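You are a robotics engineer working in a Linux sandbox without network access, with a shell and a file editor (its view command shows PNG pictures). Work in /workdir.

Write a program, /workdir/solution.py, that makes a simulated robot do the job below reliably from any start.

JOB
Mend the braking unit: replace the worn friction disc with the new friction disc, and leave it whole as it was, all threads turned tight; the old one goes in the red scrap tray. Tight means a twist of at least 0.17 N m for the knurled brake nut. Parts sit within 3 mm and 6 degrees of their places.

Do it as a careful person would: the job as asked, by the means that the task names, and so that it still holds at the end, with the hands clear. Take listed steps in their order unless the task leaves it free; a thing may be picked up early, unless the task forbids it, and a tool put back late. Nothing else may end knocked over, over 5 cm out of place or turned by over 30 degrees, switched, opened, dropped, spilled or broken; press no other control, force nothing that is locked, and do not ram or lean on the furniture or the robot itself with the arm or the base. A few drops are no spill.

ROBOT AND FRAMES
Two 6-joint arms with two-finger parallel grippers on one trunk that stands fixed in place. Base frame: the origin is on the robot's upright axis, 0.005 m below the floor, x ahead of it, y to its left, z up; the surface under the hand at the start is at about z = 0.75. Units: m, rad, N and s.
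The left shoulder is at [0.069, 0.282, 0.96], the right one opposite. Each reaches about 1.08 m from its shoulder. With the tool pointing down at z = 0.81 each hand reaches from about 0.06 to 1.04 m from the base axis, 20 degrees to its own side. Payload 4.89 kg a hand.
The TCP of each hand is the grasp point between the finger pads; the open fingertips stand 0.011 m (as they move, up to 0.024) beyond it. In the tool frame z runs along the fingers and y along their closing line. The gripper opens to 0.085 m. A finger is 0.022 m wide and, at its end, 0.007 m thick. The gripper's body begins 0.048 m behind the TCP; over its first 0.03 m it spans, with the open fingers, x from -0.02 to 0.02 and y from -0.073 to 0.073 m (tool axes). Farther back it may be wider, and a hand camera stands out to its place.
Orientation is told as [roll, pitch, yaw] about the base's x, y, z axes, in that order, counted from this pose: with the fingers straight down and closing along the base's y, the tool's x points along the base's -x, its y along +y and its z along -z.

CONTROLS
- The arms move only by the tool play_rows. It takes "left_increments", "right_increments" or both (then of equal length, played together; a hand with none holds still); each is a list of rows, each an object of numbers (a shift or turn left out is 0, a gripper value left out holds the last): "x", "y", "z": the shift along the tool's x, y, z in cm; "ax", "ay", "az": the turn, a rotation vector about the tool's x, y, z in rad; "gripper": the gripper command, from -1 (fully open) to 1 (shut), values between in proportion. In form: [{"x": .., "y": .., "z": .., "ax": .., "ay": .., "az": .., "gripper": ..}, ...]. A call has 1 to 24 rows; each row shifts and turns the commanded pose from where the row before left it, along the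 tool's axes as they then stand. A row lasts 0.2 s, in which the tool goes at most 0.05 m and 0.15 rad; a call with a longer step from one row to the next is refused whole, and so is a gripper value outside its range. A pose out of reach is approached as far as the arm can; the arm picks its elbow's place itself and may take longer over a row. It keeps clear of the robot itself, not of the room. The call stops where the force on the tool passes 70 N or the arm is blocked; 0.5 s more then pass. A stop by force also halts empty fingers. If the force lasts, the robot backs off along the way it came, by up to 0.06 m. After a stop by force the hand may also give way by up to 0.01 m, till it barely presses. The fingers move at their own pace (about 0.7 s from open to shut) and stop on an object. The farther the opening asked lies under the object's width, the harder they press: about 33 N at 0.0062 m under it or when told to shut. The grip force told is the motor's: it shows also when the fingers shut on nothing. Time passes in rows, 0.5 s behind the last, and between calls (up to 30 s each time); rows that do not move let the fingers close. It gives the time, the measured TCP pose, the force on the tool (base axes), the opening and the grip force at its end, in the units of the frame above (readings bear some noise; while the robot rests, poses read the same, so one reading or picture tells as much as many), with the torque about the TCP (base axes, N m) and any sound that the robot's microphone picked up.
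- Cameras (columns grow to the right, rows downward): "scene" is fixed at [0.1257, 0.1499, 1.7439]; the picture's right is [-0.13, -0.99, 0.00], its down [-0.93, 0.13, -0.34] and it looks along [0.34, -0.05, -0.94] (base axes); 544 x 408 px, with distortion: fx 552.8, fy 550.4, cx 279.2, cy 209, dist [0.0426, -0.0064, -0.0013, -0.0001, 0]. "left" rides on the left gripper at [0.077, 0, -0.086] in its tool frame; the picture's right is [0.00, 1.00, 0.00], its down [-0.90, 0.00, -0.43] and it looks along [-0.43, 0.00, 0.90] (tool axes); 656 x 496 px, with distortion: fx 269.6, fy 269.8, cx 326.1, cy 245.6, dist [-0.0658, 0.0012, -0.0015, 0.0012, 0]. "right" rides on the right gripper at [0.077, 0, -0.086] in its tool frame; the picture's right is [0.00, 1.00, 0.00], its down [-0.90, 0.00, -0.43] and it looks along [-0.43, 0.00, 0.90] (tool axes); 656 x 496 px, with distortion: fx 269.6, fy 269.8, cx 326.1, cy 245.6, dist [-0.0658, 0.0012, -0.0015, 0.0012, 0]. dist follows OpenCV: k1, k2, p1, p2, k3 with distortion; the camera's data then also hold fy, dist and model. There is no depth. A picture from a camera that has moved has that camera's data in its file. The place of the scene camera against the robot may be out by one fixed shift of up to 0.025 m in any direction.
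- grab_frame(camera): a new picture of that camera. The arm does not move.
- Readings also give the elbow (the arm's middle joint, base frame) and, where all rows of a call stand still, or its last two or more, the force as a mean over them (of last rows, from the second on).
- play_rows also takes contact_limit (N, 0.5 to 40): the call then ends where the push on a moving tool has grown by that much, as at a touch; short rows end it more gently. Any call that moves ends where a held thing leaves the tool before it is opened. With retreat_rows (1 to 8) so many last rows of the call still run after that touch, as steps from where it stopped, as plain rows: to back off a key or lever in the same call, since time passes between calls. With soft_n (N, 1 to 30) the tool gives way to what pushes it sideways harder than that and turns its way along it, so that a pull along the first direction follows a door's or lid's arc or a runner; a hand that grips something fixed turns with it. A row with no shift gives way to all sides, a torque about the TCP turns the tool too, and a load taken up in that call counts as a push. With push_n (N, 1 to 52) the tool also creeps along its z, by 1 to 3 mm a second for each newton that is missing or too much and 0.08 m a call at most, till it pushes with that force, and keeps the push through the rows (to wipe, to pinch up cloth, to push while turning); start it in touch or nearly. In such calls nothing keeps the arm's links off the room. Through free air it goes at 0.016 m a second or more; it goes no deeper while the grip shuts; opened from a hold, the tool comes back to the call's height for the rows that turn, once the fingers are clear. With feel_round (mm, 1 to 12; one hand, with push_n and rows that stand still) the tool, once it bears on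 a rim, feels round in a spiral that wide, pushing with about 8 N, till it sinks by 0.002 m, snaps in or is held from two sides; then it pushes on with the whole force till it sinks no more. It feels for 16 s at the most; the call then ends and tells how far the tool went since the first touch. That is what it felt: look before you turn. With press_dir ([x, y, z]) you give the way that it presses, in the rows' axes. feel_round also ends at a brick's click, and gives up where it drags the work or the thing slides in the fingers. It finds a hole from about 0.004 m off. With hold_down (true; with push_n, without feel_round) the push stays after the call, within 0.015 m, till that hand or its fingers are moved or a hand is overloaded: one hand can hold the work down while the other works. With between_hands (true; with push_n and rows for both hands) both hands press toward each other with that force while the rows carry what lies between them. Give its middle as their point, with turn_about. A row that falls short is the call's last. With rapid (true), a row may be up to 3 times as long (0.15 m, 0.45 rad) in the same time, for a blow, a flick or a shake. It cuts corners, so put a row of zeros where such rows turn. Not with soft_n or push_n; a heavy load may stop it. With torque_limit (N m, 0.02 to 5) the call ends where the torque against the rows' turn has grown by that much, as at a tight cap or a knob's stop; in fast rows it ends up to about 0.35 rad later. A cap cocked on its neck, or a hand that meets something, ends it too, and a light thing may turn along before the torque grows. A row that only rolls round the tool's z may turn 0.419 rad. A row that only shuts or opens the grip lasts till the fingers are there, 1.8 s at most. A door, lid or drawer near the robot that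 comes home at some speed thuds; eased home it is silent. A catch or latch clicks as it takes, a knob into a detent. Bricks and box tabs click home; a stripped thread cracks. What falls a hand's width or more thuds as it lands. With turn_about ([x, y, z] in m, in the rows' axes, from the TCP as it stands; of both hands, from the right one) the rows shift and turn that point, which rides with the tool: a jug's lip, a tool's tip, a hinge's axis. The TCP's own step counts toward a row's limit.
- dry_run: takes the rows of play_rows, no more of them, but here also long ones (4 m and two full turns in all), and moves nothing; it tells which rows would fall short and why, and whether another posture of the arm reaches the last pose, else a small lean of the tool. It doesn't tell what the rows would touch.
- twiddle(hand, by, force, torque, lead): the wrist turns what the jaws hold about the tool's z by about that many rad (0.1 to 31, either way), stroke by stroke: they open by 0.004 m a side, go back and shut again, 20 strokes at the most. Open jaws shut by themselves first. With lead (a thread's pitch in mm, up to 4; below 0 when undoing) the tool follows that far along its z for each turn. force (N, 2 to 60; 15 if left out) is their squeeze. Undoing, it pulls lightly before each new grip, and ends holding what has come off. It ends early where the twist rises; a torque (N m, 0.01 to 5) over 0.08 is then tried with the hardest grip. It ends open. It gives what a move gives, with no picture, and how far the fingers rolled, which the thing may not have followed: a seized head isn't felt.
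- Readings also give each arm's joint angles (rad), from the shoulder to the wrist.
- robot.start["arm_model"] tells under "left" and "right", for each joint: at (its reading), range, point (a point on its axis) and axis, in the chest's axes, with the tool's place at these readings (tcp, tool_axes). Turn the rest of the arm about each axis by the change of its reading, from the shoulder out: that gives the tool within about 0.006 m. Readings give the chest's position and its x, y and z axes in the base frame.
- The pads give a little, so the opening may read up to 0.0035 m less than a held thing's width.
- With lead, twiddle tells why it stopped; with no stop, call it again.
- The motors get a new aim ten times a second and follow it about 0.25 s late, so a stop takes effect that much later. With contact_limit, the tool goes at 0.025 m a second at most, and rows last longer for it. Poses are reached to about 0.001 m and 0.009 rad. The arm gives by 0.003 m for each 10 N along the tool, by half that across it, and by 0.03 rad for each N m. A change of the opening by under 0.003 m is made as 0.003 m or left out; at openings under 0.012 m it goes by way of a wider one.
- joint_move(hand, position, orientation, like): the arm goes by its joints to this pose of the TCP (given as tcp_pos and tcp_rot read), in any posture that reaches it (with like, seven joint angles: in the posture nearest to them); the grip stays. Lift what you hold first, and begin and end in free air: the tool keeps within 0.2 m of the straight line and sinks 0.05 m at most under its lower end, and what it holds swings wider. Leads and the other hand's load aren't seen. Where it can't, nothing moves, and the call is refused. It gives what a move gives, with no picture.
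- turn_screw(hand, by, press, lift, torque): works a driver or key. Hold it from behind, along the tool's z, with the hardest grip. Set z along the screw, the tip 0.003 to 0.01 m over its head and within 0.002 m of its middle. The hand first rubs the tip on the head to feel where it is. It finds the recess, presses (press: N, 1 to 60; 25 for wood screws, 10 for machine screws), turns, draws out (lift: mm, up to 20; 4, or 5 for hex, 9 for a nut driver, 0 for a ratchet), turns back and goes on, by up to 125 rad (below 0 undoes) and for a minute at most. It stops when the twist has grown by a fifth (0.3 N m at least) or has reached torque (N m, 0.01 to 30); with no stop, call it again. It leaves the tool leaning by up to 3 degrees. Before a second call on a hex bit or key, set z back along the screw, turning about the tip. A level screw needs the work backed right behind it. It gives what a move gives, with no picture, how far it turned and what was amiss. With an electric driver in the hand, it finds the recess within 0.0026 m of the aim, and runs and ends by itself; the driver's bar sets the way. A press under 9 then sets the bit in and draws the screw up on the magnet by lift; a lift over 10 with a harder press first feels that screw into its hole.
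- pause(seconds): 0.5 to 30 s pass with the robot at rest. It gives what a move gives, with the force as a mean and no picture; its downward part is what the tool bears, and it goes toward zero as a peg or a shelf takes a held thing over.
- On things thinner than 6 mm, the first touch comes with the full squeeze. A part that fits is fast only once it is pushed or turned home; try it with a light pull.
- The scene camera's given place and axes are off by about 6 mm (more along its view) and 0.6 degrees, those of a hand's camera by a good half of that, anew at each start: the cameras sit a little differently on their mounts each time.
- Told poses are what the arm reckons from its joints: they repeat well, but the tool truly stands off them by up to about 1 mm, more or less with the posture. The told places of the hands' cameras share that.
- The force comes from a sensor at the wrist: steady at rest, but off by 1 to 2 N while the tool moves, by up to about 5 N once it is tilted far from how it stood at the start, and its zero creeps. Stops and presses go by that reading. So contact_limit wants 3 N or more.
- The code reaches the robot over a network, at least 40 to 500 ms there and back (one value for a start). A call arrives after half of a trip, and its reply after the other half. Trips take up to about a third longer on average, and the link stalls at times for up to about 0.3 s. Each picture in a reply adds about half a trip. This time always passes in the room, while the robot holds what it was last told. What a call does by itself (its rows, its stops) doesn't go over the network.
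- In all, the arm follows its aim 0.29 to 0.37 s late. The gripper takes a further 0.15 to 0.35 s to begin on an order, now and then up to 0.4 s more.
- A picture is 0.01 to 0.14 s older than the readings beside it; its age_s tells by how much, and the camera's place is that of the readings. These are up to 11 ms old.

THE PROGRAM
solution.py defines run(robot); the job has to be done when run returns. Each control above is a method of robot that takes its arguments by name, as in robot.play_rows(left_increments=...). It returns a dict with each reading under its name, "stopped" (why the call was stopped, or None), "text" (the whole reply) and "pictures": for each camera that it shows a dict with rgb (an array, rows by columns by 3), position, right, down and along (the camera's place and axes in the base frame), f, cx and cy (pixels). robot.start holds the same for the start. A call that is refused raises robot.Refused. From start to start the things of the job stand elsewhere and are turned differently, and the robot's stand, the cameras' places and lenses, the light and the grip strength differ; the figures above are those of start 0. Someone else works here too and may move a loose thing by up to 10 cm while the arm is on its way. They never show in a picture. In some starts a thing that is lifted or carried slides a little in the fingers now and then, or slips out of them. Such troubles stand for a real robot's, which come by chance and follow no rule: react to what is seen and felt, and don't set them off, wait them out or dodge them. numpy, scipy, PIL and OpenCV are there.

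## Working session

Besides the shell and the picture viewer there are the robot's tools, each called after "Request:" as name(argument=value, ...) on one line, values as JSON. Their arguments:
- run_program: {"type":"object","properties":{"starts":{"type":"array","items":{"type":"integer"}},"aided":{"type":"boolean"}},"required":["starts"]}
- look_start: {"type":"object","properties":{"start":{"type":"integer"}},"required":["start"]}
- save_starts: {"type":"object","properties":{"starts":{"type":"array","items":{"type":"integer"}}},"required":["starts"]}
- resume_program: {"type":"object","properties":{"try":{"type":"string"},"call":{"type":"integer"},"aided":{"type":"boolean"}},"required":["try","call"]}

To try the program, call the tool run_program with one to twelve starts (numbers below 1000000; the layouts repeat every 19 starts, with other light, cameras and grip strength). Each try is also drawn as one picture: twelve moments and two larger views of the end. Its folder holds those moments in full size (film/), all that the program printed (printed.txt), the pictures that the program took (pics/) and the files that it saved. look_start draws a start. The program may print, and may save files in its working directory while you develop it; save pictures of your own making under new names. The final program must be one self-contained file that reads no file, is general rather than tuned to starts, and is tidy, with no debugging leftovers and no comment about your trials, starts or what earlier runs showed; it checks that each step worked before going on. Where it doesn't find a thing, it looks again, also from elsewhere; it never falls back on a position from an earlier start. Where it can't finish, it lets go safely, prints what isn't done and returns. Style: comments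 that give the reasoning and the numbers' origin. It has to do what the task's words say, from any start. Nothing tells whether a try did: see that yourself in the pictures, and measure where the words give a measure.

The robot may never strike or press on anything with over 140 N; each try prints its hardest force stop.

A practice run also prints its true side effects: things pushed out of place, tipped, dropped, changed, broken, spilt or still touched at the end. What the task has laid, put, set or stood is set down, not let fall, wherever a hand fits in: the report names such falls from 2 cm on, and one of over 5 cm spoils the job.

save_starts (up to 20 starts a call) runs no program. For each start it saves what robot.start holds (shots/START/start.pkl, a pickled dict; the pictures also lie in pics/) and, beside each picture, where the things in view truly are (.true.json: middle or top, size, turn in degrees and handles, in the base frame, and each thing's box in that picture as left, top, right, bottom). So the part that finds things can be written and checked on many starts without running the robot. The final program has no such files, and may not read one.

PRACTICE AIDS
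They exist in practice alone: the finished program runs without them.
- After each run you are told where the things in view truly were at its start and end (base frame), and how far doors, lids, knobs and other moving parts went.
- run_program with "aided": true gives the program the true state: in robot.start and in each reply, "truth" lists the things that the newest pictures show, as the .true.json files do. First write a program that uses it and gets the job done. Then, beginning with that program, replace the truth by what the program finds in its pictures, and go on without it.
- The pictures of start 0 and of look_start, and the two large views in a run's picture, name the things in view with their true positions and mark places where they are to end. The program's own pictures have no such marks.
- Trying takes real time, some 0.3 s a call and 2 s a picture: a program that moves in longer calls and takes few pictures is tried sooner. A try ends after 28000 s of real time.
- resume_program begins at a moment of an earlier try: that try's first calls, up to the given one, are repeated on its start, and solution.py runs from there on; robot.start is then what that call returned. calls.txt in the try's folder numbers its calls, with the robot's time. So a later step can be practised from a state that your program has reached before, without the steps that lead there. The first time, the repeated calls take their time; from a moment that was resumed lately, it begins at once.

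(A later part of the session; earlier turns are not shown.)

```bash
cd /workdir && cat dev/p2_vision.py
```

```text
# ---------------------------------------------------------------------------------------- vision

SEEN = 0.55     # the share of an outline that has to be found; chance gives about a quarter


class View:
    """A picture with its camera.  A hand's view also knows the hand's pose and what it holds."""

    def __init__(self, picture):
        self.image = cv2.GaussianBlur(np.asarray(picture["rgb"], np.float32), (0, 0), 0.7)
        self.camera = pose(picture["position"], Rotation.from_matrix(
            np.c_[picture["right"], picture["down"], picture["along"]]).as_rotvec())
        self.focal = np.array([picture["f"], picture.get("fy", picture["f"])])
        self.centre = np.array([picture["cx"], picture["cy"]])
        self.distortion = picture.get("dist", np.zeros(5))
        self.hand = self.gap = self.load = None

    def project(self, points, nudge=None):
        """Pixels of base-frame points; what is behind or far beside the camera falls outside."""
        camera = self.camera if nudge is None else self.camera @ nudge
        local = (points - camera[:3, 3]) @ camera[:3, :3]
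        x, y = (local[:, :2] / np.maximum(local[:, 2:], 1e-3)).T
        k1, k2, p1, p2, k3 = self.distortion
        r2 = x * x + y * y
        gain = 1 + r2 * (k1 + r2 * (k2 + r2 * k3))
        pixels = np.c_[x * gain + 2 * p1 * x * y + p2 * (r2 + 2 * x * x),
                       y * gain + 2 * p2 * x * y + p1 * (r2 + 2 * y * y)] * self.focal + self.centre
        pixels[(local[:, 2] < 0.01) | (r2 > 4)] = -1000
        return pixels

    def sample(self, pixels):
        return cv2.remap(self.image, pixels.astype(np.float32), None, cv2.INTER_LINEAR,
                         borderMode=cv2.BORDER_REPLICATE)

    def shows(self, points, past_load=True):
        """Which points lie in the picture, not behind the gripper nor behind what it holds."""
        pixels = self.project(points)
        size = np.array(self.image.shape[1::-1])
        shown = np.all((pixels > 3) & (pixels < size - 4), axis=1)
        if self.hand is None:
            return shown
        to_hand = np.linalg.inv(self.hand)
        local, eye = apply(to_hand, points), apply(to_hand, self.camera[:3, 3])
        # Follow each ray through the fingers' two sides.  A finger is 7 mm thick at its end, its
        # linkage spreads outward from 12 mm above that, and 30 mm over the TCP the palm begins.
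        for side in (FINGER_HALF_WIDTH, -FINGER_HALF_WIDTH):
            share = np.clip((side - local[:, 0]) / (eye[0] - local[:, 0] + 1e-9), 0, 1)
            x, y, z = (local + share[:, None] * (eye - local)).T
            outward, above_tip = np.abs(y) - self.gap / 2, z + fingertip(self.gap)
            thickness = 0.009 + 0.8 * np.maximum(above_tip - 0.012, 0)
            finger = (above_tip > -0.001) & (outward > -0.0008) & (outward < thickness)
            shown &= ~((np.abs(x) < FINGER_HALF_WIDTH + 1e-4) & (finger | (z > 0.03)))
        if past_load and self.load is not None:
            shape, frame = self.load
            to_load = np.linalg.inv(frame)
            shown &= ~shape.hides(apply(to_load, points), apply(to_load, self.camera[:3, 3]))
        return shown

    def plan(self, grid):
        """The colours at a grid of base-frame points, and which of them are in sight."""
        points = grid.reshape(-1, 3)
        colours = self.sample(self.project(points).reshape(*grid.shape[:2], 2))
        return colours, self.shows(points).reshape(grid.shape[:2])

    def edges(self, shape, frame, reach, held):
        """Look `reach` pixels to both sides of each visible outline sample for an edge.

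        Gives the samples' numbers, the edges' pixels, the outline's normals in the picture, and
        how far off each edge lies (infinite where there is none).
        """
        index, outward = shape.outline(relative(frame, self.camera)[:3, 3])
        shown = self.shows(apply(frame, shape.points[index]), past_load=not held)
        index, outward = index[shown], outward[shown]
        if len(index) == 0:
            return index, np.zeros((0, 2)), np.zeros((0, 2)), np.zeros(0)
        pixels, ahead, outside = (self.project(apply(frame, shape.points[index] + 1e-4 * way))
                                  for way in (0, shape.tangents[index], outward))
        along = (ahead - pixels) / (np.linalg.norm(ahead - pixels, axis=1, keepdims=True) + 1e-12)
        normal = along[:, ::-1] * (1, -1)
        normal *= np.sign(((outside - pixels) * normal).sum(1))[:, None]

        offsets = np.arange(-reach - 0.5, reach + 0.75, 0.5)
        line = pixels[:, None] + offsets[:, None] * normal[:, None]
        across = (self.sample(line - normal[:, None]) - self.sample(line + normal[:, None])) / 2
        lengthwise = (self.sample(line - along[:, None]) - self.sample(line + along[:, None])) / 2
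        tints = shape.tints[index, None]
        size = np.linalg.norm(across, axis=2)
        strength = np.where(tints.any(axis=2), (across * tints).sum(2), size)

        # An edge is a peak of the gradient that stands over the grain (3 grey levels a pixel) and
        # runs the outline's way.  The root keeps a strong neighbour from outbidding a near edge.
        before, middle, after = strength[:, :-2], strength[:, 1:-1], strength[:, 2:]
        aligned = (np.linalg.norm(lengthwise, axis=2) < 0.7 * size)[:, 1:-1]
        peaks = (middle >= before) & (middle > after) & (middle > 3) & aligned
        merit = peaks * np.sqrt(np.abs(middle)) * np.exp(-0.5 * (offsets[1:-1] / reach) ** 2)
        best = np.arange(len(index)), merit.argmax(1)
        bend = np.minimum(before[best] - 2 * middle[best] + after[best], -1e-6)
        offset = offsets[1:-1][best[1]] + np.clip(0.25 * (before[best] - after[best]) / bend, -0.5, 0.5)
        return index, pixels + offset[:, None] * normal, normal, np.where(peaks[best], offset, np.inf)


def match(shape, frame, views, held=False, reach=1.0, doubt=0):
    """The share of the visible outline that has an edge within `reach` pixels of its place.

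    `doubt` adds so many misses to each view, which favours a pose that explains more edges.
    """
    offsets = np.concatenate([view.edges(shape, frame, reach, held)[3] for view in views])
    count = max(len(offsets) + doubt * len(views), 0.3 * np.sum(shape.facing > 0))
    return float(np.sum(np.abs(offsets) < reach) / count)


def fit(shape, frame, views, freedom, axes=np.eye(3), held=False, camera_freedom=None,
        reaches=(7, 5, 3, 2, 1.5, 1.5)):
    """Move a shape till its outlines lie on the edges in the views.

    `freedom` is how far it may be expected to shift and turn along and about `axes`.  With
    `camera_freedom`, the camera's place on the hand is fitted too.  Gives the shape's pose and
    the camera's correction.
    """
    scale = np.r_[freedom, np.zeros(6) if camera_freedom is None else camera_freedom]
    free = np.flatnonzero(scale)
    pivot = apply(frame, (0, 0, shape.points[:, 2].max()))

    def unpack(values):
        full = np.zeros(12)
        full[free] = values * scale[free]
        moved = pose(pivot + axes @ full[:3], axes @ full[3:6]) @ pose(-pivot) @ frame
        return moved, pose(full[6:9], full[9:])

    def misses(values, found):
        moved, nudge = unpack(values)
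        return np.concatenate([
            ((view.project(apply(moved, shape.points[index]), nudge) - pixels) * normal).sum(1)
            for view, (index, pixels, normal) in zip(views, found)])

    values = np.zeros(len(free))
    for reach in reaches:
        moved, nudge = unpack(values)
        found = []
        for view in views:
            # Nudging the camera is the same as moving the shape the opposite way before it.
            seen = view.camera @ relative(view.camera @ nudge, moved)
            *columns, offset = view.edges(shape, seen, reach, held)
            found.append([column[np.isfinite(offset)] for column in columns])
        for _ in range(3):
            miss = misses(values, found)
            slopes = np.array([(misses(values + step, found) - miss) / 1e-3
                               for step in 1e-3 * np.eye(len(free))])
            weighted = slopes / (1 + (miss / (0.3 * reach)) ** 2)   # Cauchy: stray edges fade out
            values -= np.linalg.solve(weighted @ slopes.T + np.eye(len(free)), weighted @ miss + values)
    return unpack(values)


def level_grid(centre, z, half, step):
    ticks = np.arange(-half, half, step)
    x, y = np.meshgrid(centre[0] + ticks, centre[1] + ticks)
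    return np.dstack([x, y, np.full_like(x, z)])


def patch_score(kind, colours, shown, step):
    """How well a patch of the kind's colour and size stands out at each place of a plan."""
    size = int((1.3 * kind.radius + 0.01) / step)
    radii = np.hypot(*np.mgrid[-size:size + 1, -size:size + 1]) * step
    inside, around = radii < kind.radius, (radii > 1.15 * kind.radius + 0.004) & (radii < size * step)
    likely = (kind.colour(colours) * shown).astype(np.float32)
    return cv2.filter2D(likely, -1, inside / inside.sum() - around / around.sum())


def rim_score(kind, colours, shown, step, squashes):
    """How much of a rim of the kind's size runs round each place of a plan.

    Bare metal mirrors the room and has no colour of its own.  Edges are compared by twice their
    angle, so that light on dark counts like dark on light; a tilted rim is a squashed circle.
    """
    slopes = sum(cv2.Sobel(colours, -1, *way, scale=1 / 8) * unit for way, unit in (((1, 0), 1), ((0, 1), 1j)))
    edges = (slopes ** 2).sum(2)
    edges = edges * shown / (np.abs(edges) + 50)
    size = int(kind.radius / step) + 2
    y, x = np.mgrid[-size:size + 1, -size:size + 1] * step
    scores = []
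    for squash in squashes:
        for turn in np.exp(1j * np.arange(0, np.pi, np.pi / 6 if squash < 1 else np.pi)):
            place = (x + 1j * y) / turn
            weight = np.exp(-((np.hypot(place.real, place.imag / squash) - kind.radius) / step) ** 2)
            wanted = np.exp(2j * np.angle((place.real + 1j * place.imag / squash ** 2) * turn))
            scores.append(sum(cv2.filter2D(part(edges).astype(np.float32), -1, part(wanted) * weight / weight.sum())
                              for part in (np.real, np.imag)))
    return np.max(scores, axis=0)


def proposals(kind, views, centre, half, rises, tumbled):
    """Likely places of a thing's middle, the best first, at these heights over a centre.

    Of several views two have to agree, which rules out the pictures on the standing leaflet.
    """
    step = 0.003
    rate = patch_score
    if kind.colour is grey:
        rate = partial(rim_score, squashes=(1, 0.88, 0.76, 0.62) if tumbled else (1,))
    grids = np.array([level_grid(centre, centre[2] + rise, half, step) for rise in rises])
    score = np.array([np.sort([rate(kind, *view.plan(grid), step) for view in views], axis=0)[-2:][0]
                      for grid in grids])
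    for _ in range(12 if tumbled else 6):
        best = np.unravel_index(score.argmax(), score.shape)
        if score[best] < 0.15:
            return
        yield grids[best]
        score[np.linalg.norm((grids - grids[best]) * (1, 1, 0.4), axis=3) < 0.008 + 0.3 * kind.radius] = 0


def attitudes(step=0.5):
    """Turns that point a thing's axis evenly to all sides."""
    for tilt in np.linspace(0, np.pi, 7):
        for way in np.linspace(0, 2 * np.pi, 1 + int(2 * np.pi * np.sin(tilt) / step), endpoint=False):
            yield tilt * np.cos(way), tilt * np.sin(way), 0


def refine(kind, frame, views, loose):
    """The pose near a guess that fits the views best; a loose thing may also rise and tilt.

    The round outlines go first, as they look alike at any turn; of the turns that look alike in
    all outlines, the one nearest to the guess is taken.
    """
    freedom = [0.02, 0.02, 0.01 * loose, 0.2 * loose, 0.2 * loose, 0.2]
    if kind.rounds:
        frame = fit(kind.rounds, frame, views, freedom)[0]
    if kind.period:
        turns = [frame @ upright((0, 0, 0), turn)
                 for turn in np.arange(-kind.period / 2, kind.period / 2, 0.05)]
        reach = 2.0 if kind.rounds else 7.0
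        frame = max(turns, key=lambda turned: match(kind.shape, turned, views, reach=reach))
        frame = fit(kind.shape, frame, views, freedom, reaches=(2 * reach, reach, 2, 1.5, 1.5))[0]
    return frame


def is_seen(kind, frame, views):
    """Whether two of the views, or the only one, show such outlines with such a colour inside."""
    inside = apply(frame, ring(0.7 * kind.radius, kind.middle[2], count=24)[:, :3])
    votes = [match(kind.shape, frame, [view]) > SEEN
             and kind.colour(view.sample(view.project(inside)[None])).mean() > 0.4 for view in views]
    return sum(votes) >= min(2, len(views))


def detect(kind, views, near, half, rises=(0,), loose=False, tumbled=False):
    """The poses of the things of a kind about a pose, the best seen first."""
    def merit(frame, reach=1.0):
        return match(kind.shape, frame, views, reach=reach, doubt=30)

    found = []
    for place in proposals(kind, views, apply(near, kind.middle), half, rises, tumbled):
        guesses = [pose(place, turn) @ upright(-kind.middle, yaw_of(near))
                   for turn in (attitudes() if tumbled else [(0, 0, 0)])]
        if kind.rounds:
            guesses = [fit(kind.rounds, guess, views, [0.02, 0.02, 0.005 * loose, 0, 0, 0], reaches=(9, 5))[0]
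                       for guess in guesses]
        guesses = sorted(guesses, key=partial(merit, reach=2.0))[-4:]
        frame = max((refine(kind, guess, views, loose) for guess in guesses), key=merit)
        if is_seen(kind, frame, views) and abs(apply(frame, kind.middle)[2] - place[2]) < 0.05:
            found.append(frame)
    return sorted(found, key=merit, reverse=True)
```

```bash
cd /workdir && cat dev/p3_arm.py
```

```text
# ---------------------------------------------------------------------------------------- the arm
# A hand's frame is its TCP with the orientation as the robot tells it: with the fingers down its
# z points up, the jaws close along its y, and the camera sits on its -x side.

TO_TOOL = np.array([-1.0, 1.0, -1.0])
FINGER_HALF_WIDTH = 0.011
FULL_GAP = 0.085
WRIST_SWING = 2.8       # the last joint's stops are at 3.05 rad


def fingertip(gap):
    """How far the tips stand beyond the TCP: 11 mm open, 24 mm shut, swinging on 57 mm links."""
    return 0.024 - 0.057 + np.sqrt(0.057 ** 2 - (gap / 2 - 0.0055) ** 2)


class Mishap(Exception):
    """A step went wrong in a way that a fresh look and another go may put right."""


class GiveUp(Exception):
    """The job cannot be finished."""


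class Arm:
    """One arm: straight moves to poses, the jaws and the hand's camera."""

    def __init__(self, robot, side):
        self.robot, self.side = robot, side
        self.take(robot.start)
        self.aim = self.hand        # rows count from the commanded pose, so that is kept track of
        self.told_mount = relative(self.hand, View(robot.start["pictures"][side]).camera)
        self.correction = np.eye(4)
        self.load = None            # (kind, pose in the hand) of what the jaws carry

        model = robot.start["arm_model"][side]
        point, across = np.array(model["point"]), np.array(model["axis"][1])
        self.base = point[0] + robot.start["chest position"]
        self.side_offset = (point[0] - point[6]) @ across
        self.wrist_link = (point[6] - point[5]) @ np.array(model["axis"][5])
        self.hand_length = (point[5] - model["tcp"]) @ self.hand[:3, 2]
        links = np.cross(point[[3, 4]] - point[[1, 3]], across)
        self.span = np.linalg.norm(links, axis=1).sum() - 0.005     # keeps the elbow a little bent

    def take(self, reply):
        def reading(name):
            return reply[f"{self.side}_{name}"]
        self.hand = pose(reading("tcp_pos"), Rotation.from_euler("xyz", reading("tcp_rot")).as_rotvec())
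        self.gap, self.twist = reading("finger_gap"), reading("torque")[2]
        self.wrist, self.clock = reading("joint angles")[-1], reply["clock"]

    def posture(self, hand):
        """For a pose of the hand: the arm's heading, its stretch and the last joint's angle."""
        wrist = apply(hand, (0, 0, self.hand_length)) - self.base
        heading = np.arctan2(wrist[1], wrist[0]) + np.arcsin(
            np.clip(self.side_offset / np.hypot(*wrist[:2]), -1, 1))
        across = np.array([-np.sin(heading), np.cos(heading), 0])
        outward = np.cross(across, hand[:3, 2])
        outward /= np.linalg.norm(outward)
        stretch = np.linalg.norm(np.cross(wrist - abs(self.wrist_link) * outward, across))
        return heading, stretch, np.arctan2(-outward @ hand[:3, 1], outward @ hand[:3, 0])

    def reaches(self, hand):
        _, stretch, wrist = self.posture(hand)
        return 0.17 < stretch < self.span and abs(wrist) < 3.0      # 0.17: the elbow folded up

    def facing(self, position, wrist=0.0):
        """The hand at a position, fingers down, with the last joint at this angle."""
        return upright(position, self.posture(upright(position))[0] + wrist)

    def within_reach(self, hand):
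        """The pose itself, or the nearest one toward the shoulder that the arm reaches."""
        for _ in range(4):
            heading, stretch, _ = self.posture(hand)
            excess = max(stretch - self.span, 0)
            hand = pose((-excess * np.cos(heading), -excess * np.sin(heading), 0)) @ hand
        return hand

    def row_to(self, target):
        """The row that takes the aim to a pose, rounded as the robot does so as not to drift."""
        step = relative(self.aim, target)
        shift, turn = np.round(step[:3, 3], 4), np.round(turn_of(step), 3)
        self.aim = self.aim @ pose(shift, turn)
        values = np.r_[shift * TO_TOOL * 100, turn * TO_TOOL]
        return dict(zip(("x", "y", "z", "ax", "ay", "az"), values.tolist()))

    def play(self, rows, **options):
        """Play rows; True if they ended early at the touch or the twist that was asked for."""
        for first in range(0, len(rows), 24):
            reply = self.robot.play_rows(**{f"{self.side}_increments": rows[first:first + 24]}, **options)
            self.take(reply)
            if reply["stopped"]:
                self.aim = self.hand
            if self.load and self.gap < self.load[0].width / 2:
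                self.load = None
                raise Mishap("it slipped out of the fingers")
            if reply["stopped"]:
                if "asked" not in reply["stopped"]:
                    raise Mishap(reply["stopped"])
                return True
        return False

    def move(self, target, step=0.04, settle=False):
        """Go straight to a pose, easing in and out, turning the way the last joint allows."""
        start = self.aim
        (heading, _, _), (new_heading, _, new_wrist) = self.posture(start), self.posture(target)
        swing = new_wrist - self.wrist + wrap(new_heading - heading)
        swing += wrap(yaw_of(target) - yaw_of(start) - swing)
        tilt, new_tilt = (turn_of(f @ upright((0, 0, 0), -yaw_of(f))) for f in (start, target))
        shift = target[:3, 3] - start[:3, 3]
        need = max(np.linalg.norm(shift) / step, np.linalg.norm([swing, *(new_tilt - tilt)]) / 0.13)
        paces = np.ones(1) if need < 0.3 else np.r_[0.35, np.ones(int(need + 0.3)), 0.35]
        rows = [self.row_to(pose(start[:3, 3] + s * shift, tilt + s * (new_tilt - tilt))
                            @ upright((0, 0, 0), yaw_of(start) + s * swing))
                for s in np.cumsum(paces) / paces.sum()]
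        self.play(rows + [{"x": 0.0}] * (2 if settle else 0))
        # At rest in free air the hand is where it is told to be, give or take the joints' friction.
        error = relative(self.aim, self.hand)
        if settle and (np.linalg.norm(error[:3, 3]) > 0.0007 or np.linalg.norm(turn_of(error)) > 0.006):
            self.aim = self.hand

    def feel(self, shift, force, fine=0.012):
        """Shift the hand till it meets a force; True if it did.  The last stretch goes slowly."""
        start, length = self.aim, np.linalg.norm(shift)
        way, coarse = shift / length, max(length - fine, 0)
        marks = np.r_[np.linspace(0, coarse, int(np.ceil(coarse / 0.008)) + 1)[1:],
                      np.linspace(coarse, length, int(np.ceil((length - coarse) / 0.0015)) + 1)[1:]]
        touched = self.play([self.row_to(pose(way * s) @ start) for s in marks], contact_limit=force)
        if touched:
            self.aim = pose(way * ((self.hand[:3, 3] - start[:3, 3]) @ way)) @ start
        return touched

    def roll_rows(self, angle, rise=0.0, step=0.4):
        """Rows that turn the hand about its own axis; counter-clockwise from above is positive."""
        start, count = self.aim, max(1, int(np.ceil(abs(angle) / step - 0.03)))
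        return [self.row_to(start @ upright((0, 0, rise * s), angle * s))
                for s in np.arange(1, count + 1) / count]

    @staticmethod
    def jaw_rows(gap):
        return [{"gripper": float(np.clip(1 - 2 * gap / FULL_GAP, -1, 1))}]

    def jaws(self, gap):
        self.load = None
        if abs(self.gap - gap) > 0.003:
            self.play(self.jaw_rows(gap))

    def look(self):
        view = View(self.robot.grab_frame(camera=self.side)["pictures"][self.side])
        view.hand, view.gap = view.camera @ np.linalg.inv(self.told_mount), self.gap
        view.camera = view.camera @ self.correction
        if self.load:
            view.load = self.load[0].shape, view.hand @ self.load[1]
        return view
```

```bash
cd /workdir && head -c 29000 dev/p4_job.py
```

```text
# ---------------------------------------------------------------------------------------- the job

CARRY_HEIGHT = 0.122        # clears the nuts on the open unit, 0.107 m over the table
SURVEY_HEIGHT = 0.32        # clears the leaflet, which stands 0.265 m high
TIGHT = 0.17                # N m, from the task
TWIST_WANTED = 0.21         # over that by three times the torque reading's noise
TRIES = 4

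# How far a sought thing may be from the guess: shift, height, tilt.
STANDING = (0.02, 0.0, 0.0)
LYING_ABOUT = (0.02, 0.004, 0.2)    # it may lie on the spares board, or half on it

# Balls (x, y, z, radius) round what stands out from the hand: the camera and the knuckles.
HAND_BALLS = np.array([(-0.08, 0, 0.095, 0.032), (0, 0.052, 0.055, 0.024), (0, -0.052, 0.055, 0.024),
                       (0, 0.03, 0.015, 0.016), (0, -0.03, 0.015, 0.016), (0, 0, 0.11, 0.045)])


class Part:
    """A loose thing and where it was last seen or put."""

    def __init__(self, name, kind):
        self.name, self.kind, self.frame = name, kind, None


class Job:
    def __init__(self, robot):
        self.robot = robot
        self.arm, self.idle_arm = Arm(robot, "left"), Arm(robot, "right")
        self.table = 0.75           # as told, till the cover is touched
        self.unit = None
        self.cover, self.plate = Part("cover", COVER), Part("pressure plate", PLATE)
        self.worn, self.new = Part("worn disc", WORN_DISC), Part("new disc", NEW_DISC)
        self.nuts = [Part(f"nut {number + 1}", NUT) for number in range(len(STUDS))]
        self.tray = Part("scrap tray", TRAY)
        self.parts = [self.cover, self.plate, self.worn, self.new, self.tray, *self.nuts]
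        self.fitted = {self.cover, self.plate, self.worn, *self.nuts}
        self.seats = {self.cover: (0, 0, COVER_SEAT), self.plate: (0, 0, PLATE_SEAT),
                      self.worn: (0, 0, DISC_SEAT), self.new: (0, 0, DISC_SEAT),
                      **{nut: (*stud, NUT_SEAT) for nut, stud in zip(self.nuts, STUDS)}}
        self.views = []             # (time, view) of the latest pictures

    def seat(self, part):
        return self.unit @ pose(self.seats[part])

    # ---- getting about

    def look(self):
        view = self.arm.look()
        self.views = self.views[-7:] + [(self.arm.clock, view)]
        return view

    def travel_height(self):
        """The TCP's height at which the fingers and their load pass over the unit."""
        if self.arm.load:
            return self.table + CARRY_HEIGHT + self.arm.load[0].height + 0.024 - self.arm.load[0].depth
        return self.table + (0.15 if self.cover in self.fitted else CARRY_HEIGHT) + 0.024

    def travel(self, target):
        """Go to a pose by way of the travel height, and come to rest there."""
        arm = self.arm
        step = 0.03 if arm.load else 0.045
        turn = np.linalg.norm(turn_of(relative(arm.aim, target)))
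        if flat_distance(arm.aim[:3, 3], target[:3, 3]) > 0.02 or turn > 0.4:
            for end in (arm.aim, target):
                lack = self.travel_height() - end[2, 3]
                if lack > 0.002:
                    arm.move(arm.within_reach(raised(end, lack)), step)
        arm.move(target, step, settle=True)

    def look_from(self, position, wrist=0.0):
        self.travel(self.arm.within_reach(self.arm.facing(position, wrist)))
        return self.look()

    def clearance(self, hand, but=None):
        """How far the hand's bulk stays from the table, the unit and the parked cover."""
        centres, radii = apply(hand, HAND_BALLS[:, :3]), HAND_BALLS[:, 3]
        blocks = [(self.unit, 0.07, COVER_SEAT), (self.unit, 0.049, NUT_SEAT + NUT.height)]
        if self.cover is not but:
            blocks += [(self.cover.frame, COVER.radius, COVER.face), (self.cover.frame, 0.013, COVER.height)]
        gaps = [centres[:, 2] - self.table]
        for frame, radius, top in blocks:
            x, y, z = (centres - frame[:3, 3]).T
            if flat_distance(frame[:3, 3], hand[:3, 3]) > radius:
                gaps.append(np.hypot(np.maximum(np.hypot(x, y) - radius, 0), np.maximum(z - top, 0)))
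        return float(np.min(gaps - radii))

    # ---- finding things

    def find_cover(self):
        """Find the closed unit roughly: in the first pictures, else from other places."""
        near = pose((0.6, 0.1, self.table + COVER_SEAT))
        views = [View(picture) for picture in self.robot.start["pictures"].values()]
        if self.cover.frame is not None:
            views, near = [], self.cover.frame
        posts = [near[:2, 3], (0.45, 0.5), (0.75, 0.3), (0.45, 0.0), (0.7, -0.05), None]
        for post in posts:
            for view in views:
                for frame in detect(COVER, [view], near, 0.6, (0.02, 0.01, 0.0)):
                    return frame
            if post is not None:
                views = [self.look_from((*post, self.table + SURVEY_HEIGHT)),
                         View(self.robot.grab_frame(camera="scene")["pictures"]["scene"])]
        raise Mishap("the braking unit is not to be seen")

    def calibrate(self):
        """Find the unit, the table's height and the true place of the hand's camera.

        The camera's told place is some 3 mm out.  Seen from all round the cover must stay put,
        which fixes all of that but the height; a touch on the cover's knob gives the height.
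        """
        arm, cover = self.arm, self.cover
        arm.jaws(FULL_GAP)
        cover.frame = self.find_cover()
        view = self.look_from(cover.frame[:3, 3] + 0.24 * UP)
        cover.frame = next(iter(detect(COVER, [view], cover.frame, 0.3, (0.02, 0.01, 0.0))), cover.frame)
        knob = apply(cover.frame, (0, 0, COVER.height))
        left = arm.facing(knob)[:3, 1]
        views = [self.look_from(knob + height * UP + aside * left, wrist) for height, aside, wrist in
                 ((0.12, 0.06, -1.9), (0.045, 0, -1.9), (0.045, 0, 0), (0.045, 0, 1.9), (0.12, -0.06, 1.9))]
        frame, nudge = fit(COVER.shape, cover.frame, views, [0.02, 0.02, 0.02, 0, 0, 0.2],
                           camera_freedom=[0.004] * 3 + [0.006] * 3, reaches=(16, 12, 8, 5, 3, 2, 1.5, 1.5))
        for view in views:
            view.camera = view.camera @ nudge
        if min(match(COVER.shape, frame, [view]) for view in views) < 0.7:
            raise Mishap("the pictures of the cover do not agree")
        arm.correction = arm.correction @ nudge

        knob = apply(frame, (0, 0, COVER.height))
        if match(COVER.shape, frame, [self.look_from(knob + 0.04 * UP)], reach=3.0) < 0.7:
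            raise Mishap("the unit has been moved")
        arm.jaws(0)
        touched = arm.feel(-0.028 * UP, 4, fine=0.024)
        error = arm.hand[2, 3] - fingertip(0) - knob[2]
        arm.move(raised(arm.aim, 0.016))
        if not touched or abs(error) > 0.011:
            raise Mishap("the cover's knob was not felt where it was seen")
        arm.correction = relative(arm.told_mount, raised(arm.told_mount @ arm.correction, error))
        cover.frame = raised(frame, error)
        self.unit = raised(cover.frame, -COVER_SEAT)
        self.table = self.unit[2, 3]

    def survey(self, part, around):
        """Guesses at where a part is, from three high pictures about a place."""
        centre = self.arm.within_reach(self.arm.facing((*around[:2], self.table + SURVEY_HEIGHT)))
        views = [self.look_from(apply(centre, (-0.04, aside, 0))) for aside in (-0.13, 0, 0.13)]
        near = upright((*around[:2], self.table), 0 if part.frame is None else yaw_of(part.frame))
        return self.unclaimed(part, detect(part.kind, views, near, 0.5, LYING_ABOUT))

    def unclaimed(self, part, frames):
        """The frames at which no other part of the same kind is known to stand."""
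        others = [other.frame[:3, 3] for other in self.parts
                  if other.kind is part.kind and other is not part and other.frame is not None]
        return [f for f in frames if all(flat_distance(f[:3, 3], other) > 0.015 for other in others)]

    def inspect(self, part, guess):
        """Look for a part at and round a guess, then from close by; its pose, or None."""
        kind = part.kind
        for _ in range(3):
            high = self.look_from((*guess[:2, 3], self.travel_height() + 0.03))
            found = self.unclaimed(part, detect(kind, [high], guess, 0.2, LYING_ABOUT))
            if not found:
                return None
            guess = found[0]
            over = apply(guess, (0, 0, kind.height)) + 0.045 * UP
            while self.clearance(self.arm.within_reach(self.arm.facing(over)), part) < 0.015 or (
                    not self.arm.reaches(self.arm.facing(over)) and over[2] < self.travel_height()):
                over += 0.01 * UP
            close = self.look_from(over)
            frame, _ = recognise(kind, guess, [high, close], LYING_ABOUT)
            if min(match(kind.shape, frame, [view]) for view in (high, close)) > kind.quality:
                return frame
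        return None

    def locate(self, part):
        """Find a loose part: where it was last, else round there, else all about the unit."""
        self.arm.jaws(0.07)
        frame = None if part.frame is None else self.inspect(part, part.frame)
        left = self.arm.facing(self.unit[:3, 3])[:3, 1] * (-1 if part is self.tray else 1)
        places = [] if part.frame is None else [part.frame[:3, 3]]
        for place in places + [self.unit[:3, 3] + side * left for side in (0.25, -0.25)]:
            for guess in [] if frame is not None else self.survey(part, place):
                frame = self.inspect(part, guess)
                if frame is not None:
                    break
        if frame is None:
            raise Mishap(f"the {part.name} is not to be seen")
        part.frame = frame

    def sight_unit(self, view):
        """Bring the unit's pose up to date from a picture; it is not bolted to the table."""
        if self.cover in self.fitted:
            kind, height = COVER, COVER_SEAT
        else:
            kind, height = self.unit_kind(), 0
        guess = raised(self.unit, height)
        frame = fit(kind.shape, guess, [view], [0.003, 0.003, 0, 0, 0, 0.02], reaches=(5, 3, 2, 1.5))[0]
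        if match(kind.shape, frame, [view]) < kind.quality:
            frame = next(iter(detect(kind, [view], guess, 0.25, STANDING)), None)
        if frame is not None:
            self.unit = raised(frame, -height)
            for part in self.fitted:
                part.frame = self.seat(part)
        return frame is not None

    def unit_kind(self):
        return unit_kind(self.worn in self.fitted or self.new in self.fitted, self.plate in self.fitted,
                         [number for number, nut in enumerate(self.nuts) if nut in self.fitted])

    def locate_unit(self):
        """Look at the unit from straight over it, and give that view."""
        for rise, wrist in ((0, 0), (0, 0), (0.1, 0), (0, 0.8), (0.15, -0.8), (0, -0.8), (0, 0)):
            place = self.unit[:3, 3]
            view = self.look_from((*place[:2], self.travel_height() + rise), wrist)
            if self.sight_unit(view) and rise == 0 and flat_distance(place, self.unit[:3, 3]) < 0.015:
                return view
        raise Mishap("the unit is not to be seen")

    def learn_studs(self):
        """The cover looks the same both ways round; the nuts tell which way the unit stands."""
        self.arm.jaws(0.07)
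        view = self.look_from((*self.unit[:2, 3], self.travel_height()))
        self.sight_unit(view)
        turned = [self.unit @ upright((0, 0, 0), turn) for turn in (0, np.pi)]
        scores = [min(match(NUT.shape, unit @ pose(self.seats[nut]), [view], reach=2.5) for nut in self.nuts)
                  for unit in turned]
        if max(scores) < NUT.quality:
            raise Mishap("the three nuts are not to be seen")
        if scores[1] > scores[0]:
            self.unit, self.cover.frame = turned[1], self.cover.frame @ upright((0, 0, 0), np.pi)

    def free_spot(self, part):
        """A place on bare table, near the unit and in easy reach, with room for part and hand."""
        step = 0.004
        grid = level_grid(self.unit[:3, 3], self.table, 0.5, step)

        def distances(place):
            return np.linalg.norm(grid[..., :2] - place[:2], axis=2)

        from_unit = distances(self.unit[:3, 3])
        bare = np.zeros(grid.shape[:2], bool)
        for time, view in self.views:
            colours, shown = view.plan(grid)
            beside_unit = shown & (from_unit > 0.11) & (from_unit < 0.2)
            if time > self.arm.clock - 120 and beside_unit.sum() > 300:
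                # Bare table is smooth, and has the hue of what mostly surrounds the unit.
                table = np.median(colours[beside_unit], axis=0)
                hue = np.linalg.norm(np.moveaxis(shares(colours), 0, -1) - shares(table), axis=2)
                light = colours.sum(2) / table.sum()
                rough = cv2.morphologyEx(light, cv2.MORPH_GRADIENT, np.ones((3, 3), np.uint8))
                bare |= shown & (hue < 0.04) & (light > 0.5) & (rough < 0.14)

        allowed = (from_unit > 0.165) & (np.abs(distances(self.arm.base) - 0.6) < 0.25)
        for other in self.parts:
            if other is not part and other not in self.fitted and other.frame is not None:
                # The camera stands out 0.1 m from the hand, low enough to meet the cover.
                tall = self.cover in (part, other)
                apart = max(0.14 * tall, other.kind.radius + part.kind.radius + 0.04)
                allowed &= distances(other.frame[:3, 3]) > apart
                bare |= distances(other.frame[:3, 3]) < other.kind.radius + 0.02
        bare |= from_unit < 0.105
        room = cv2.distanceTransform(np.pad(bare, 1).astype(np.uint8), cv2.DIST_L2, 5)[1:-1, 1:-1] * step
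        allowed &= room > max(part.kind.radius + 0.015, 0.04)
        if not allowed.any():
            return None
        # Unknown things and the table's edge are best kept the hand's half width away, or more.
        cost = np.where(allowed, from_unit + 3 * np.maximum(0.09 - room, 0), np.inf)
        return grid[np.unravel_index(cost.argmin(), cost.shape)]

    def parking_spot(self, part):
        """A free spot; if the latest pictures show none, the table is looked over again."""
        for aside in (0, 0.15, -0.15, None):
            spot = self.free_spot(part)
            if spot is not None:
                return spot
            if aside is not None:
                over = self.arm.facing((*self.unit[:2, 3], self.table + 0.3))
                self.look_from(apply(over, (-0.1, aside, 0)))
        raise Mishap(f"there is no room to set the {part.name} down")

    # ---- taking and placing

    def grip_on(self, kind, turn, lean):
        """The hand's pose in a part's frame, leaning about the line on which the jaws close.

        The fingertips' lower corner keeps its depth, and nears the part's axis as the lean
        grows, so that the pads still cover the line along which they touch the part.
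        """
        corner = np.array([np.sign(lean) * FINGER_HALF_WIDTH, 0, -fingertip(kind.width)])
        place = (corner[0] * (1 - abs(lean)), 0, kind.height - kind.depth)
        return upright((0, 0, 0), turn) @ pose(place, (0, lean, 0)) @ pose(-corner)

    def swung_to(self, frame, position):
        """A part's frame stood upright at another position, turned as the arm turns on the way."""
        swing = yaw_of(self.arm.facing(position)) - yaw_of(self.arm.facing(frame[:3, 3]))
        return upright(position, yaw_of(frame) + swing)

    def plan_grasp(self, part, lift, goal=None):
        """The most upright grasp with which the arm can lift a part, and set it on a goal."""
        arm = self.arm
        frames = [part.frame, raised(part.frame, lift)]
        frames += [] if goal is None else [goal, raised(goal, lift)]
        for lean in np.arange(0, 1.0, 0.07):
            choices = []
            for turn in np.arange(-12, 12) * np.pi / 12 + np.pi / 6:
                for grip in (self.grip_on(part.kind, turn, sign * lean) for sign in ((-1, 1) if lean else (1,))):
                    if all(arm.reaches(frame @ grip) for frame in frames):
                        room = min(self.clearance(frame @ grip, part) for frame in frames[::2])
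                        wrist = max(abs(arm.posture(frame @ grip)[2]) for frame in frames[::2])
                        if room > 0:
                            choices.append((min(room, 0.02) - 0.004 * wrist, part.frame @ grip))
            if choices:
                return max(choices, key=lambda choice: choice[0])[1]
        raise Mishap(f"the {part.name} is out of reach")

    def close_on(self, part):
        """Shut the jaws on a part; they centre and square it along their line."""
        arm = self.arm
        arm.jaws(0)
        if abs(arm.gap - part.kind.width) > 0.003:
            arm.jaws(part.kind.width + 0.014)
            raise Mishap(f"the jaws missed the {part.name}")
        grip = relative(arm.hand, part.frame)
        middle = np.array([0, 0, part.kind.height - part.kind.depth / 2])
        squared = pose(turn=(np.arcsin(grip[1, 2]), 0, 0)) @ pose(turn=turn_of(grip))
        arm.load = part.kind, pose(apply(grip, middle) * (1, 0, 1)) @ squared @ pose(-middle)

    def pick(self, part, lift, goal=None):
        """Take a part from where it was just seen and draw it up along its axis."""
        arm, kind = self.arm, part.kind
        grasp, axis = self.plan_grasp(part, lift, goal), part.frame[:3, 2]
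        approach = (kind.depth + 0.012) * axis
        arm.jaws(kind.width + 0.014)
        self.travel(pose(approach) @ grasp)
        if part not in self.fitted and match(kind.shape, part.frame, [self.look()], reach=3.0) < 0.5:
            raise Mishap(f"the {part.name} has been moved")
        if arm.feel(grasp[:3, 3] - arm.aim[:3, 3], 8, fine=0.003) and (
                np.linalg.norm(arm.hand[:3, 3] - grasp[:3, 3]) > 0.003):
            raise Mishap(f"the fingers met something beside the {part.name}")
        self.close_on(part)
        self.fitted.discard(part)
        if arm.feel(lift * UP, 20, fine=0.003):
            arm.jaws(kind.width + 0.014)
            raise Mishap(f"the {part.name} catches on something")

    def check_grip(self, view):
        """Measure how the load sits in the jaws; True if it has slid since it was last seen."""
        kind, grip = self.arm.load
        expected, axes = view.hand @ grip, view.hand[:3, :3]
        spin = 0.03 if kind.period else 0
        frame = fit(kind.shape, expected, [view], [0.002, 0.001, 0, 0, 0, spin], axes, held=True,
                    reaches=(4, 3, 2, 1.5))[0]
        slid = (match(kind.shape, frame, [view], held=True) < kind.quality
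                or np.linalg.norm(frame[:3, 3] - expected[:3, 3]) > 0.0015)
        if slid:
            frame = fit(kind.shape, expected, [view], [0.005, 0.0005, 0.005, 0.01, 0.2, spin], axes, held=True,
                        reaches=(14, 10, 7, 5, 3, 2, 1.5))[0]
        if match(kind.shape, frame, [view], held=True) > kind.quality:
            self.arm.load = kind, relative(view.hand, frame)
        return slid

    def hand_for(self, frame):
        """The hand's pose that gives its load this pose."""
        return frame @ np.linalg.inv(self.arm.load[1])

    def let_go(self, part):
        arm = self.arm
        part.frame = arm.hand @ arm.load[1]
        arm.jaws(part.kind.width + 0.014)
        arm.move(arm.within_reach(raised(arm.aim, part.kind.depth + 0.02)), 0.02, settle=True)

    def set_down(self, part, spot):
        """Lower the load on to a spot till it bears there, and let go."""
        arm = self.arm
        place = self.swung_to(arm.hand @ arm.load[1], spot)
        self.travel(arm.within_reach(self.hand_for(raised(place, 0.035))))
        self.check_grip(self.look())
        arm.move(self.hand_for(raised(place, 0.03)))
        touched = arm.feel(-0.042 * UP, 4, fine=0.02)
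        height = (arm.hand @ arm.load[1])[2, 3] - spot[2]
        if touched and height > 0.003:      # a stop so early may be the force reading's noise
            touched = arm.feel(-(height + 0.012) * UP, 6, fine=0.02)
            height = (arm.hand @ arm.load[1])[2, 3] - spot[2]
        if not touched or height > 0.012:
            raise Mishap(f"the place for the {part.name} is not clear")
        self.let_go(part)
        part.frame = upright((*part.frame[:2, 3], spot[2]), yaw_of(part.frame))

    def park(self, part):
        self.set_down(part, self.parking_spot(part))

    def lower_on(self, part, rest, clear, turn):
        """Lower the load over its seat, till its foot stands `rest` over that.

        `clear` is the height from which it is aimed, just over what it has to slip on to, and
        `turn` its turn against the seat.
        """
        arm = self.arm

        def target(height, nudge=0.0):
            return self.hand_for(raised(self.seat(part), height) @ upright((0, 0, 0), turn + nudge))

        # The pointed studs and shaft guide a part from 2 mm off, but hardly turn it.
        for nudge in (0, 0, 0.05, -0.05, 0.1, -0.1) if part is self.new else (0, 0, 0):
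            self.travel(target(clear))
            view = self.look()
            if self.check_grip(view) and part.kind is NUT:
                raise Mishap(f"{part.name} has slid in the fingers")
            self.sight_unit(view)
            self.travel(target(clear, nudge))
            for force in (5, 9):
                arm.feel((target(rest)[2, 3] - 0.004 - arm.aim[2, 3]) * UP, force, fine=0.03)
                excess = arm.hand[2, 3] - target(rest)[2, 3]
                if abs(excess) < 0.002:
                    return
            arm.move(raised(arm.aim, clear - rest - excess), 0.01)
        raise Mishap(f"the {part.name} does not go on")

    def is_seated(self, part, view):
        """Whether a picture shows a part in its seat, by a good margin on 3 mm and 6 degrees."""
        seat, shape = self.seat(part), part.kind.shape
        frame = fit(shape, seat, [view], [0.003, 0.003, 0, 0, 0, 0.1], reaches=(5, 3, 2, 1.5))[0]
        error = relative(seat, frame)
        return (match(shape, frame, [view]) > 0.5 and np.linalg.norm(error[:3, 3]) < 0.0022
                and abs(yaw_of(error)) < np.radians(4.5))

    # ---- the threads

    def nut_rise(self, nut, view):
        """How high over its seat a nut is seen on its stud, or None if it is not there."""
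        frames = [raised(self.seat(nut), rise) for rise in np.arange(-0.001, 0.009, 0.0005)]
        frame = max(frames, key=lambda frame: match(NUT.shape, frame, [view], reach=1.5))
        frame = fit(NUT.shape, frame, [view], [0, 0, 0.002, 0, 0, 0], reaches=(2, 1.5))[0]
        seen = match(NUT.shape, frame, [view], reach=2.0) > NUT.quality
        return frame[2, 3] - self.seat(nut)[2, 3] if seen else None

    def turning_height(self):
        """The TCP's height at which the fingertips sweep 3 mm over the plate's collar."""
        return self.table + PLATE_SEAT + PLATE.height + 0.003 + fingertip(NUT.width)

    def straddle(self, nut, wrist):
        """Bring the open fingers down beside a nut on its stud."""
        arm = self.arm
        grasp = arm.facing((*self.seat(nut)[:2, 3], self.turning_height()), wrist)
        arm.play(arm.jaw_rows(NUT.width + 0.011) + arm.roll_rows(wrist - arm.wrist))
        self.travel(raised(grasp, NUT.depth + 0.003))
        if arm.feel(grasp[:3, 3] - arm.aim[:3, 3], 8, fine=0.003):
            raise Mishap(f"the fingers met something beside {nut.name}")

    def regrip_rows(self, wrist):
        """Open, swing the wrist back to this angle and shut again."""
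        arm = self.arm
        swing = arm.roll_rows(wrist - arm.wrist, self.turning_height() - arm.aim[2, 3])
        return arm.jaw_rows(NUT.width + 0.01) + swing + arm.jaw_rows(0)

    def turn_nut(self, nut, angle, step=0.4, **options):
        """Turn the gripped nut, following its thread; True if the twist ended the stroke."""
        arm = self.arm
        if abs(arm.gap - NUT.width) > 0.003:
            raise Mishap(f"the jaws have lost {nut.name}")
        return arm.play(arm.roll_rows(angle, angle / (2 * np.pi) * PITCH, step), rapid=step > 0.15, **options)

    def unscrew(self, nut, rise):
        """Undo a nut in strokes of the wrist till a light pull lifts it off the stud."""
        arm = self.arm
        self.straddle(nut, -WRIST_SWING)
        arm.jaws(0)
        self.fitted.discard(nut)
        stroke_rise = WRIST_SWING / np.pi * PITCH
        while True:
            self.turn_nut(nut, 2 * WRIST_SWING)
            rise += stroke_rise
            if rise > THREAD:
                before, nut.frame = arm.aim, raised(self.seat(nut), min(rise, THREAD + stroke_rise))
                if not arm.feel(0.006 * UP, 6):
                    arm.load = NUT, pose((0, 0, nut.frame[2, 3] - before[2, 3]))
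                    return
                if rise > THREAD + 2 * stroke_rise:
                    arm.jaws(NUT.width + 0.011)
                    raise Mishap(f"{nut.name} has not come off")
                arm.move(before)
            arm.play(self.regrip_rows(-WRIST_SWING))

    def start_thread(self, nut):
        """Set the held nut on its stud and turn it under a light push till it cannot be lifted."""
        arm = self.arm
        clear = STUD_TOP - NUT_SEAT + 0.004
        self.travel(arm.within_reach(arm.facing((*self.seat(nut)[:2, 3], self.travel_height()), arm.wrist)))
        for _ in range(3):
            arm.play(arm.roll_rows(WRIST_SWING - arm.wrist))
            self.lower_on(nut, THREAD, clear, yaw_of(arm.hand @ arm.load[1]) - yaw_of(self.unit))
            arm.move(raised(arm.aim, -0.0012))      # the arm's give makes that a push of 4 N
            self.turn_nut(nut, -2 * WRIST_SWING, torque_limit=0.12)
            arm.move(raised(arm.aim, 0.0012))
            before = arm.aim
            if arm.feel(0.005 * UP, 5):
                arm.move(before)
                arm.load = None
                return
        raise Mishap(f"the thread of {nut.name} does not catch")

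    def run_down(self, nut, rise):
        """Spin a started nut down: fast while there is thread to spare, then slowly to its stop."""
        arm = self.arm
        while rise > -0.002:
            arm.play(self.regrip_rows(WRIST_SWING))
            if self.turn_nut(nut, -2 * WRIST_SWING, 0.4 if rise > 0.0013 else 0.14, torque_limit=0.1):
                return
            rise -= WRIST_SWING / np.pi * PITCH
        raise Mishap(f"{nut.name} does not come to a stop")

    def tighten(self, nut):
        """Turn on in small steps till the wrist, at rest, bears the twist wanted; give that twist.

        The twist grows by about 0.6 N m a radian, so a step adds 0.03 N m.  The second highest
        reading counts, so that one noisy reading cannot pass a loose nut.
        """
        arm = self.arm
        readings = [0.0, 0.0]
        for _ in range(3):
            arm.play(arm.jaw_rows(NUT.width + 0.01) + arm.roll_rows(max(-1.0 - arm.wrist, 0))
                     + [{"x": 0.0}] * 4)
            zero = arm.twist
            arm.jaws(0)
            for _ in range(14):
                self.turn_nut(nut, -0.05, 0.1)
                readings = sorted(readings + [arm.twist - zero])
                if readings[-2] >= TWIST_WANTED:
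                    return readings[-2]
        return readings[-2]

    # ---- the steps; each begins by looking, so that it can be taken again after a mishap

    def clear_the_way(self):
        """Draw the right hand back in front of its shoulder: the left needs its room at the tray."""
        arm = self.idle_arm
        arm.move(upright(arm.base + (0.34, -0.12, 0.22), yaw_of(arm.aim)))

    def take_off(self, part, lift, goal=None):
        """Take a part out of its seat, or from wherever a mishap has left it."""
        self.arm.jaws(0.07)
        if self.is_seated(part, self.locate_unit()) or part in self.fitted:
            self.fitted.add(part)
            part.frame = self.seat(part)
        else:
            self.locate(part)
        self.pick(part, lift, None if goal is None else self.swung_to(part.frame, goal))

    def remove_cover(self):
        self.take_off(self.cover, CARRY_HEIGHT - COVER_SEAT - 0.005)
        self.park(self.cover)

    def remove_nut(self, nut):
        arm = self.arm
        arm.jaws(0.07)
        rise = self.nut_rise(nut, self.locate_unit())
        if rise is None and nut not in self.fitted:
            self.locate(nut)
            self.pick(nut, 0.012)
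        else:
            self.unscrew(nut, 0 if nut in self.fitted else rise)
            arm.move(raised(arm.aim, 0.002))
            arm.move(arm.within_reach(raised(arm.aim, self.travel_height() - arm.aim[2, 3])))
            arm.play(arm.roll_rows(-arm.wrist))
        self.park(nut)

    def remove_plate(self):
        self.take_off(self.plate, STUD_TOP - PLATE_SEAT + 0.005)
      
```

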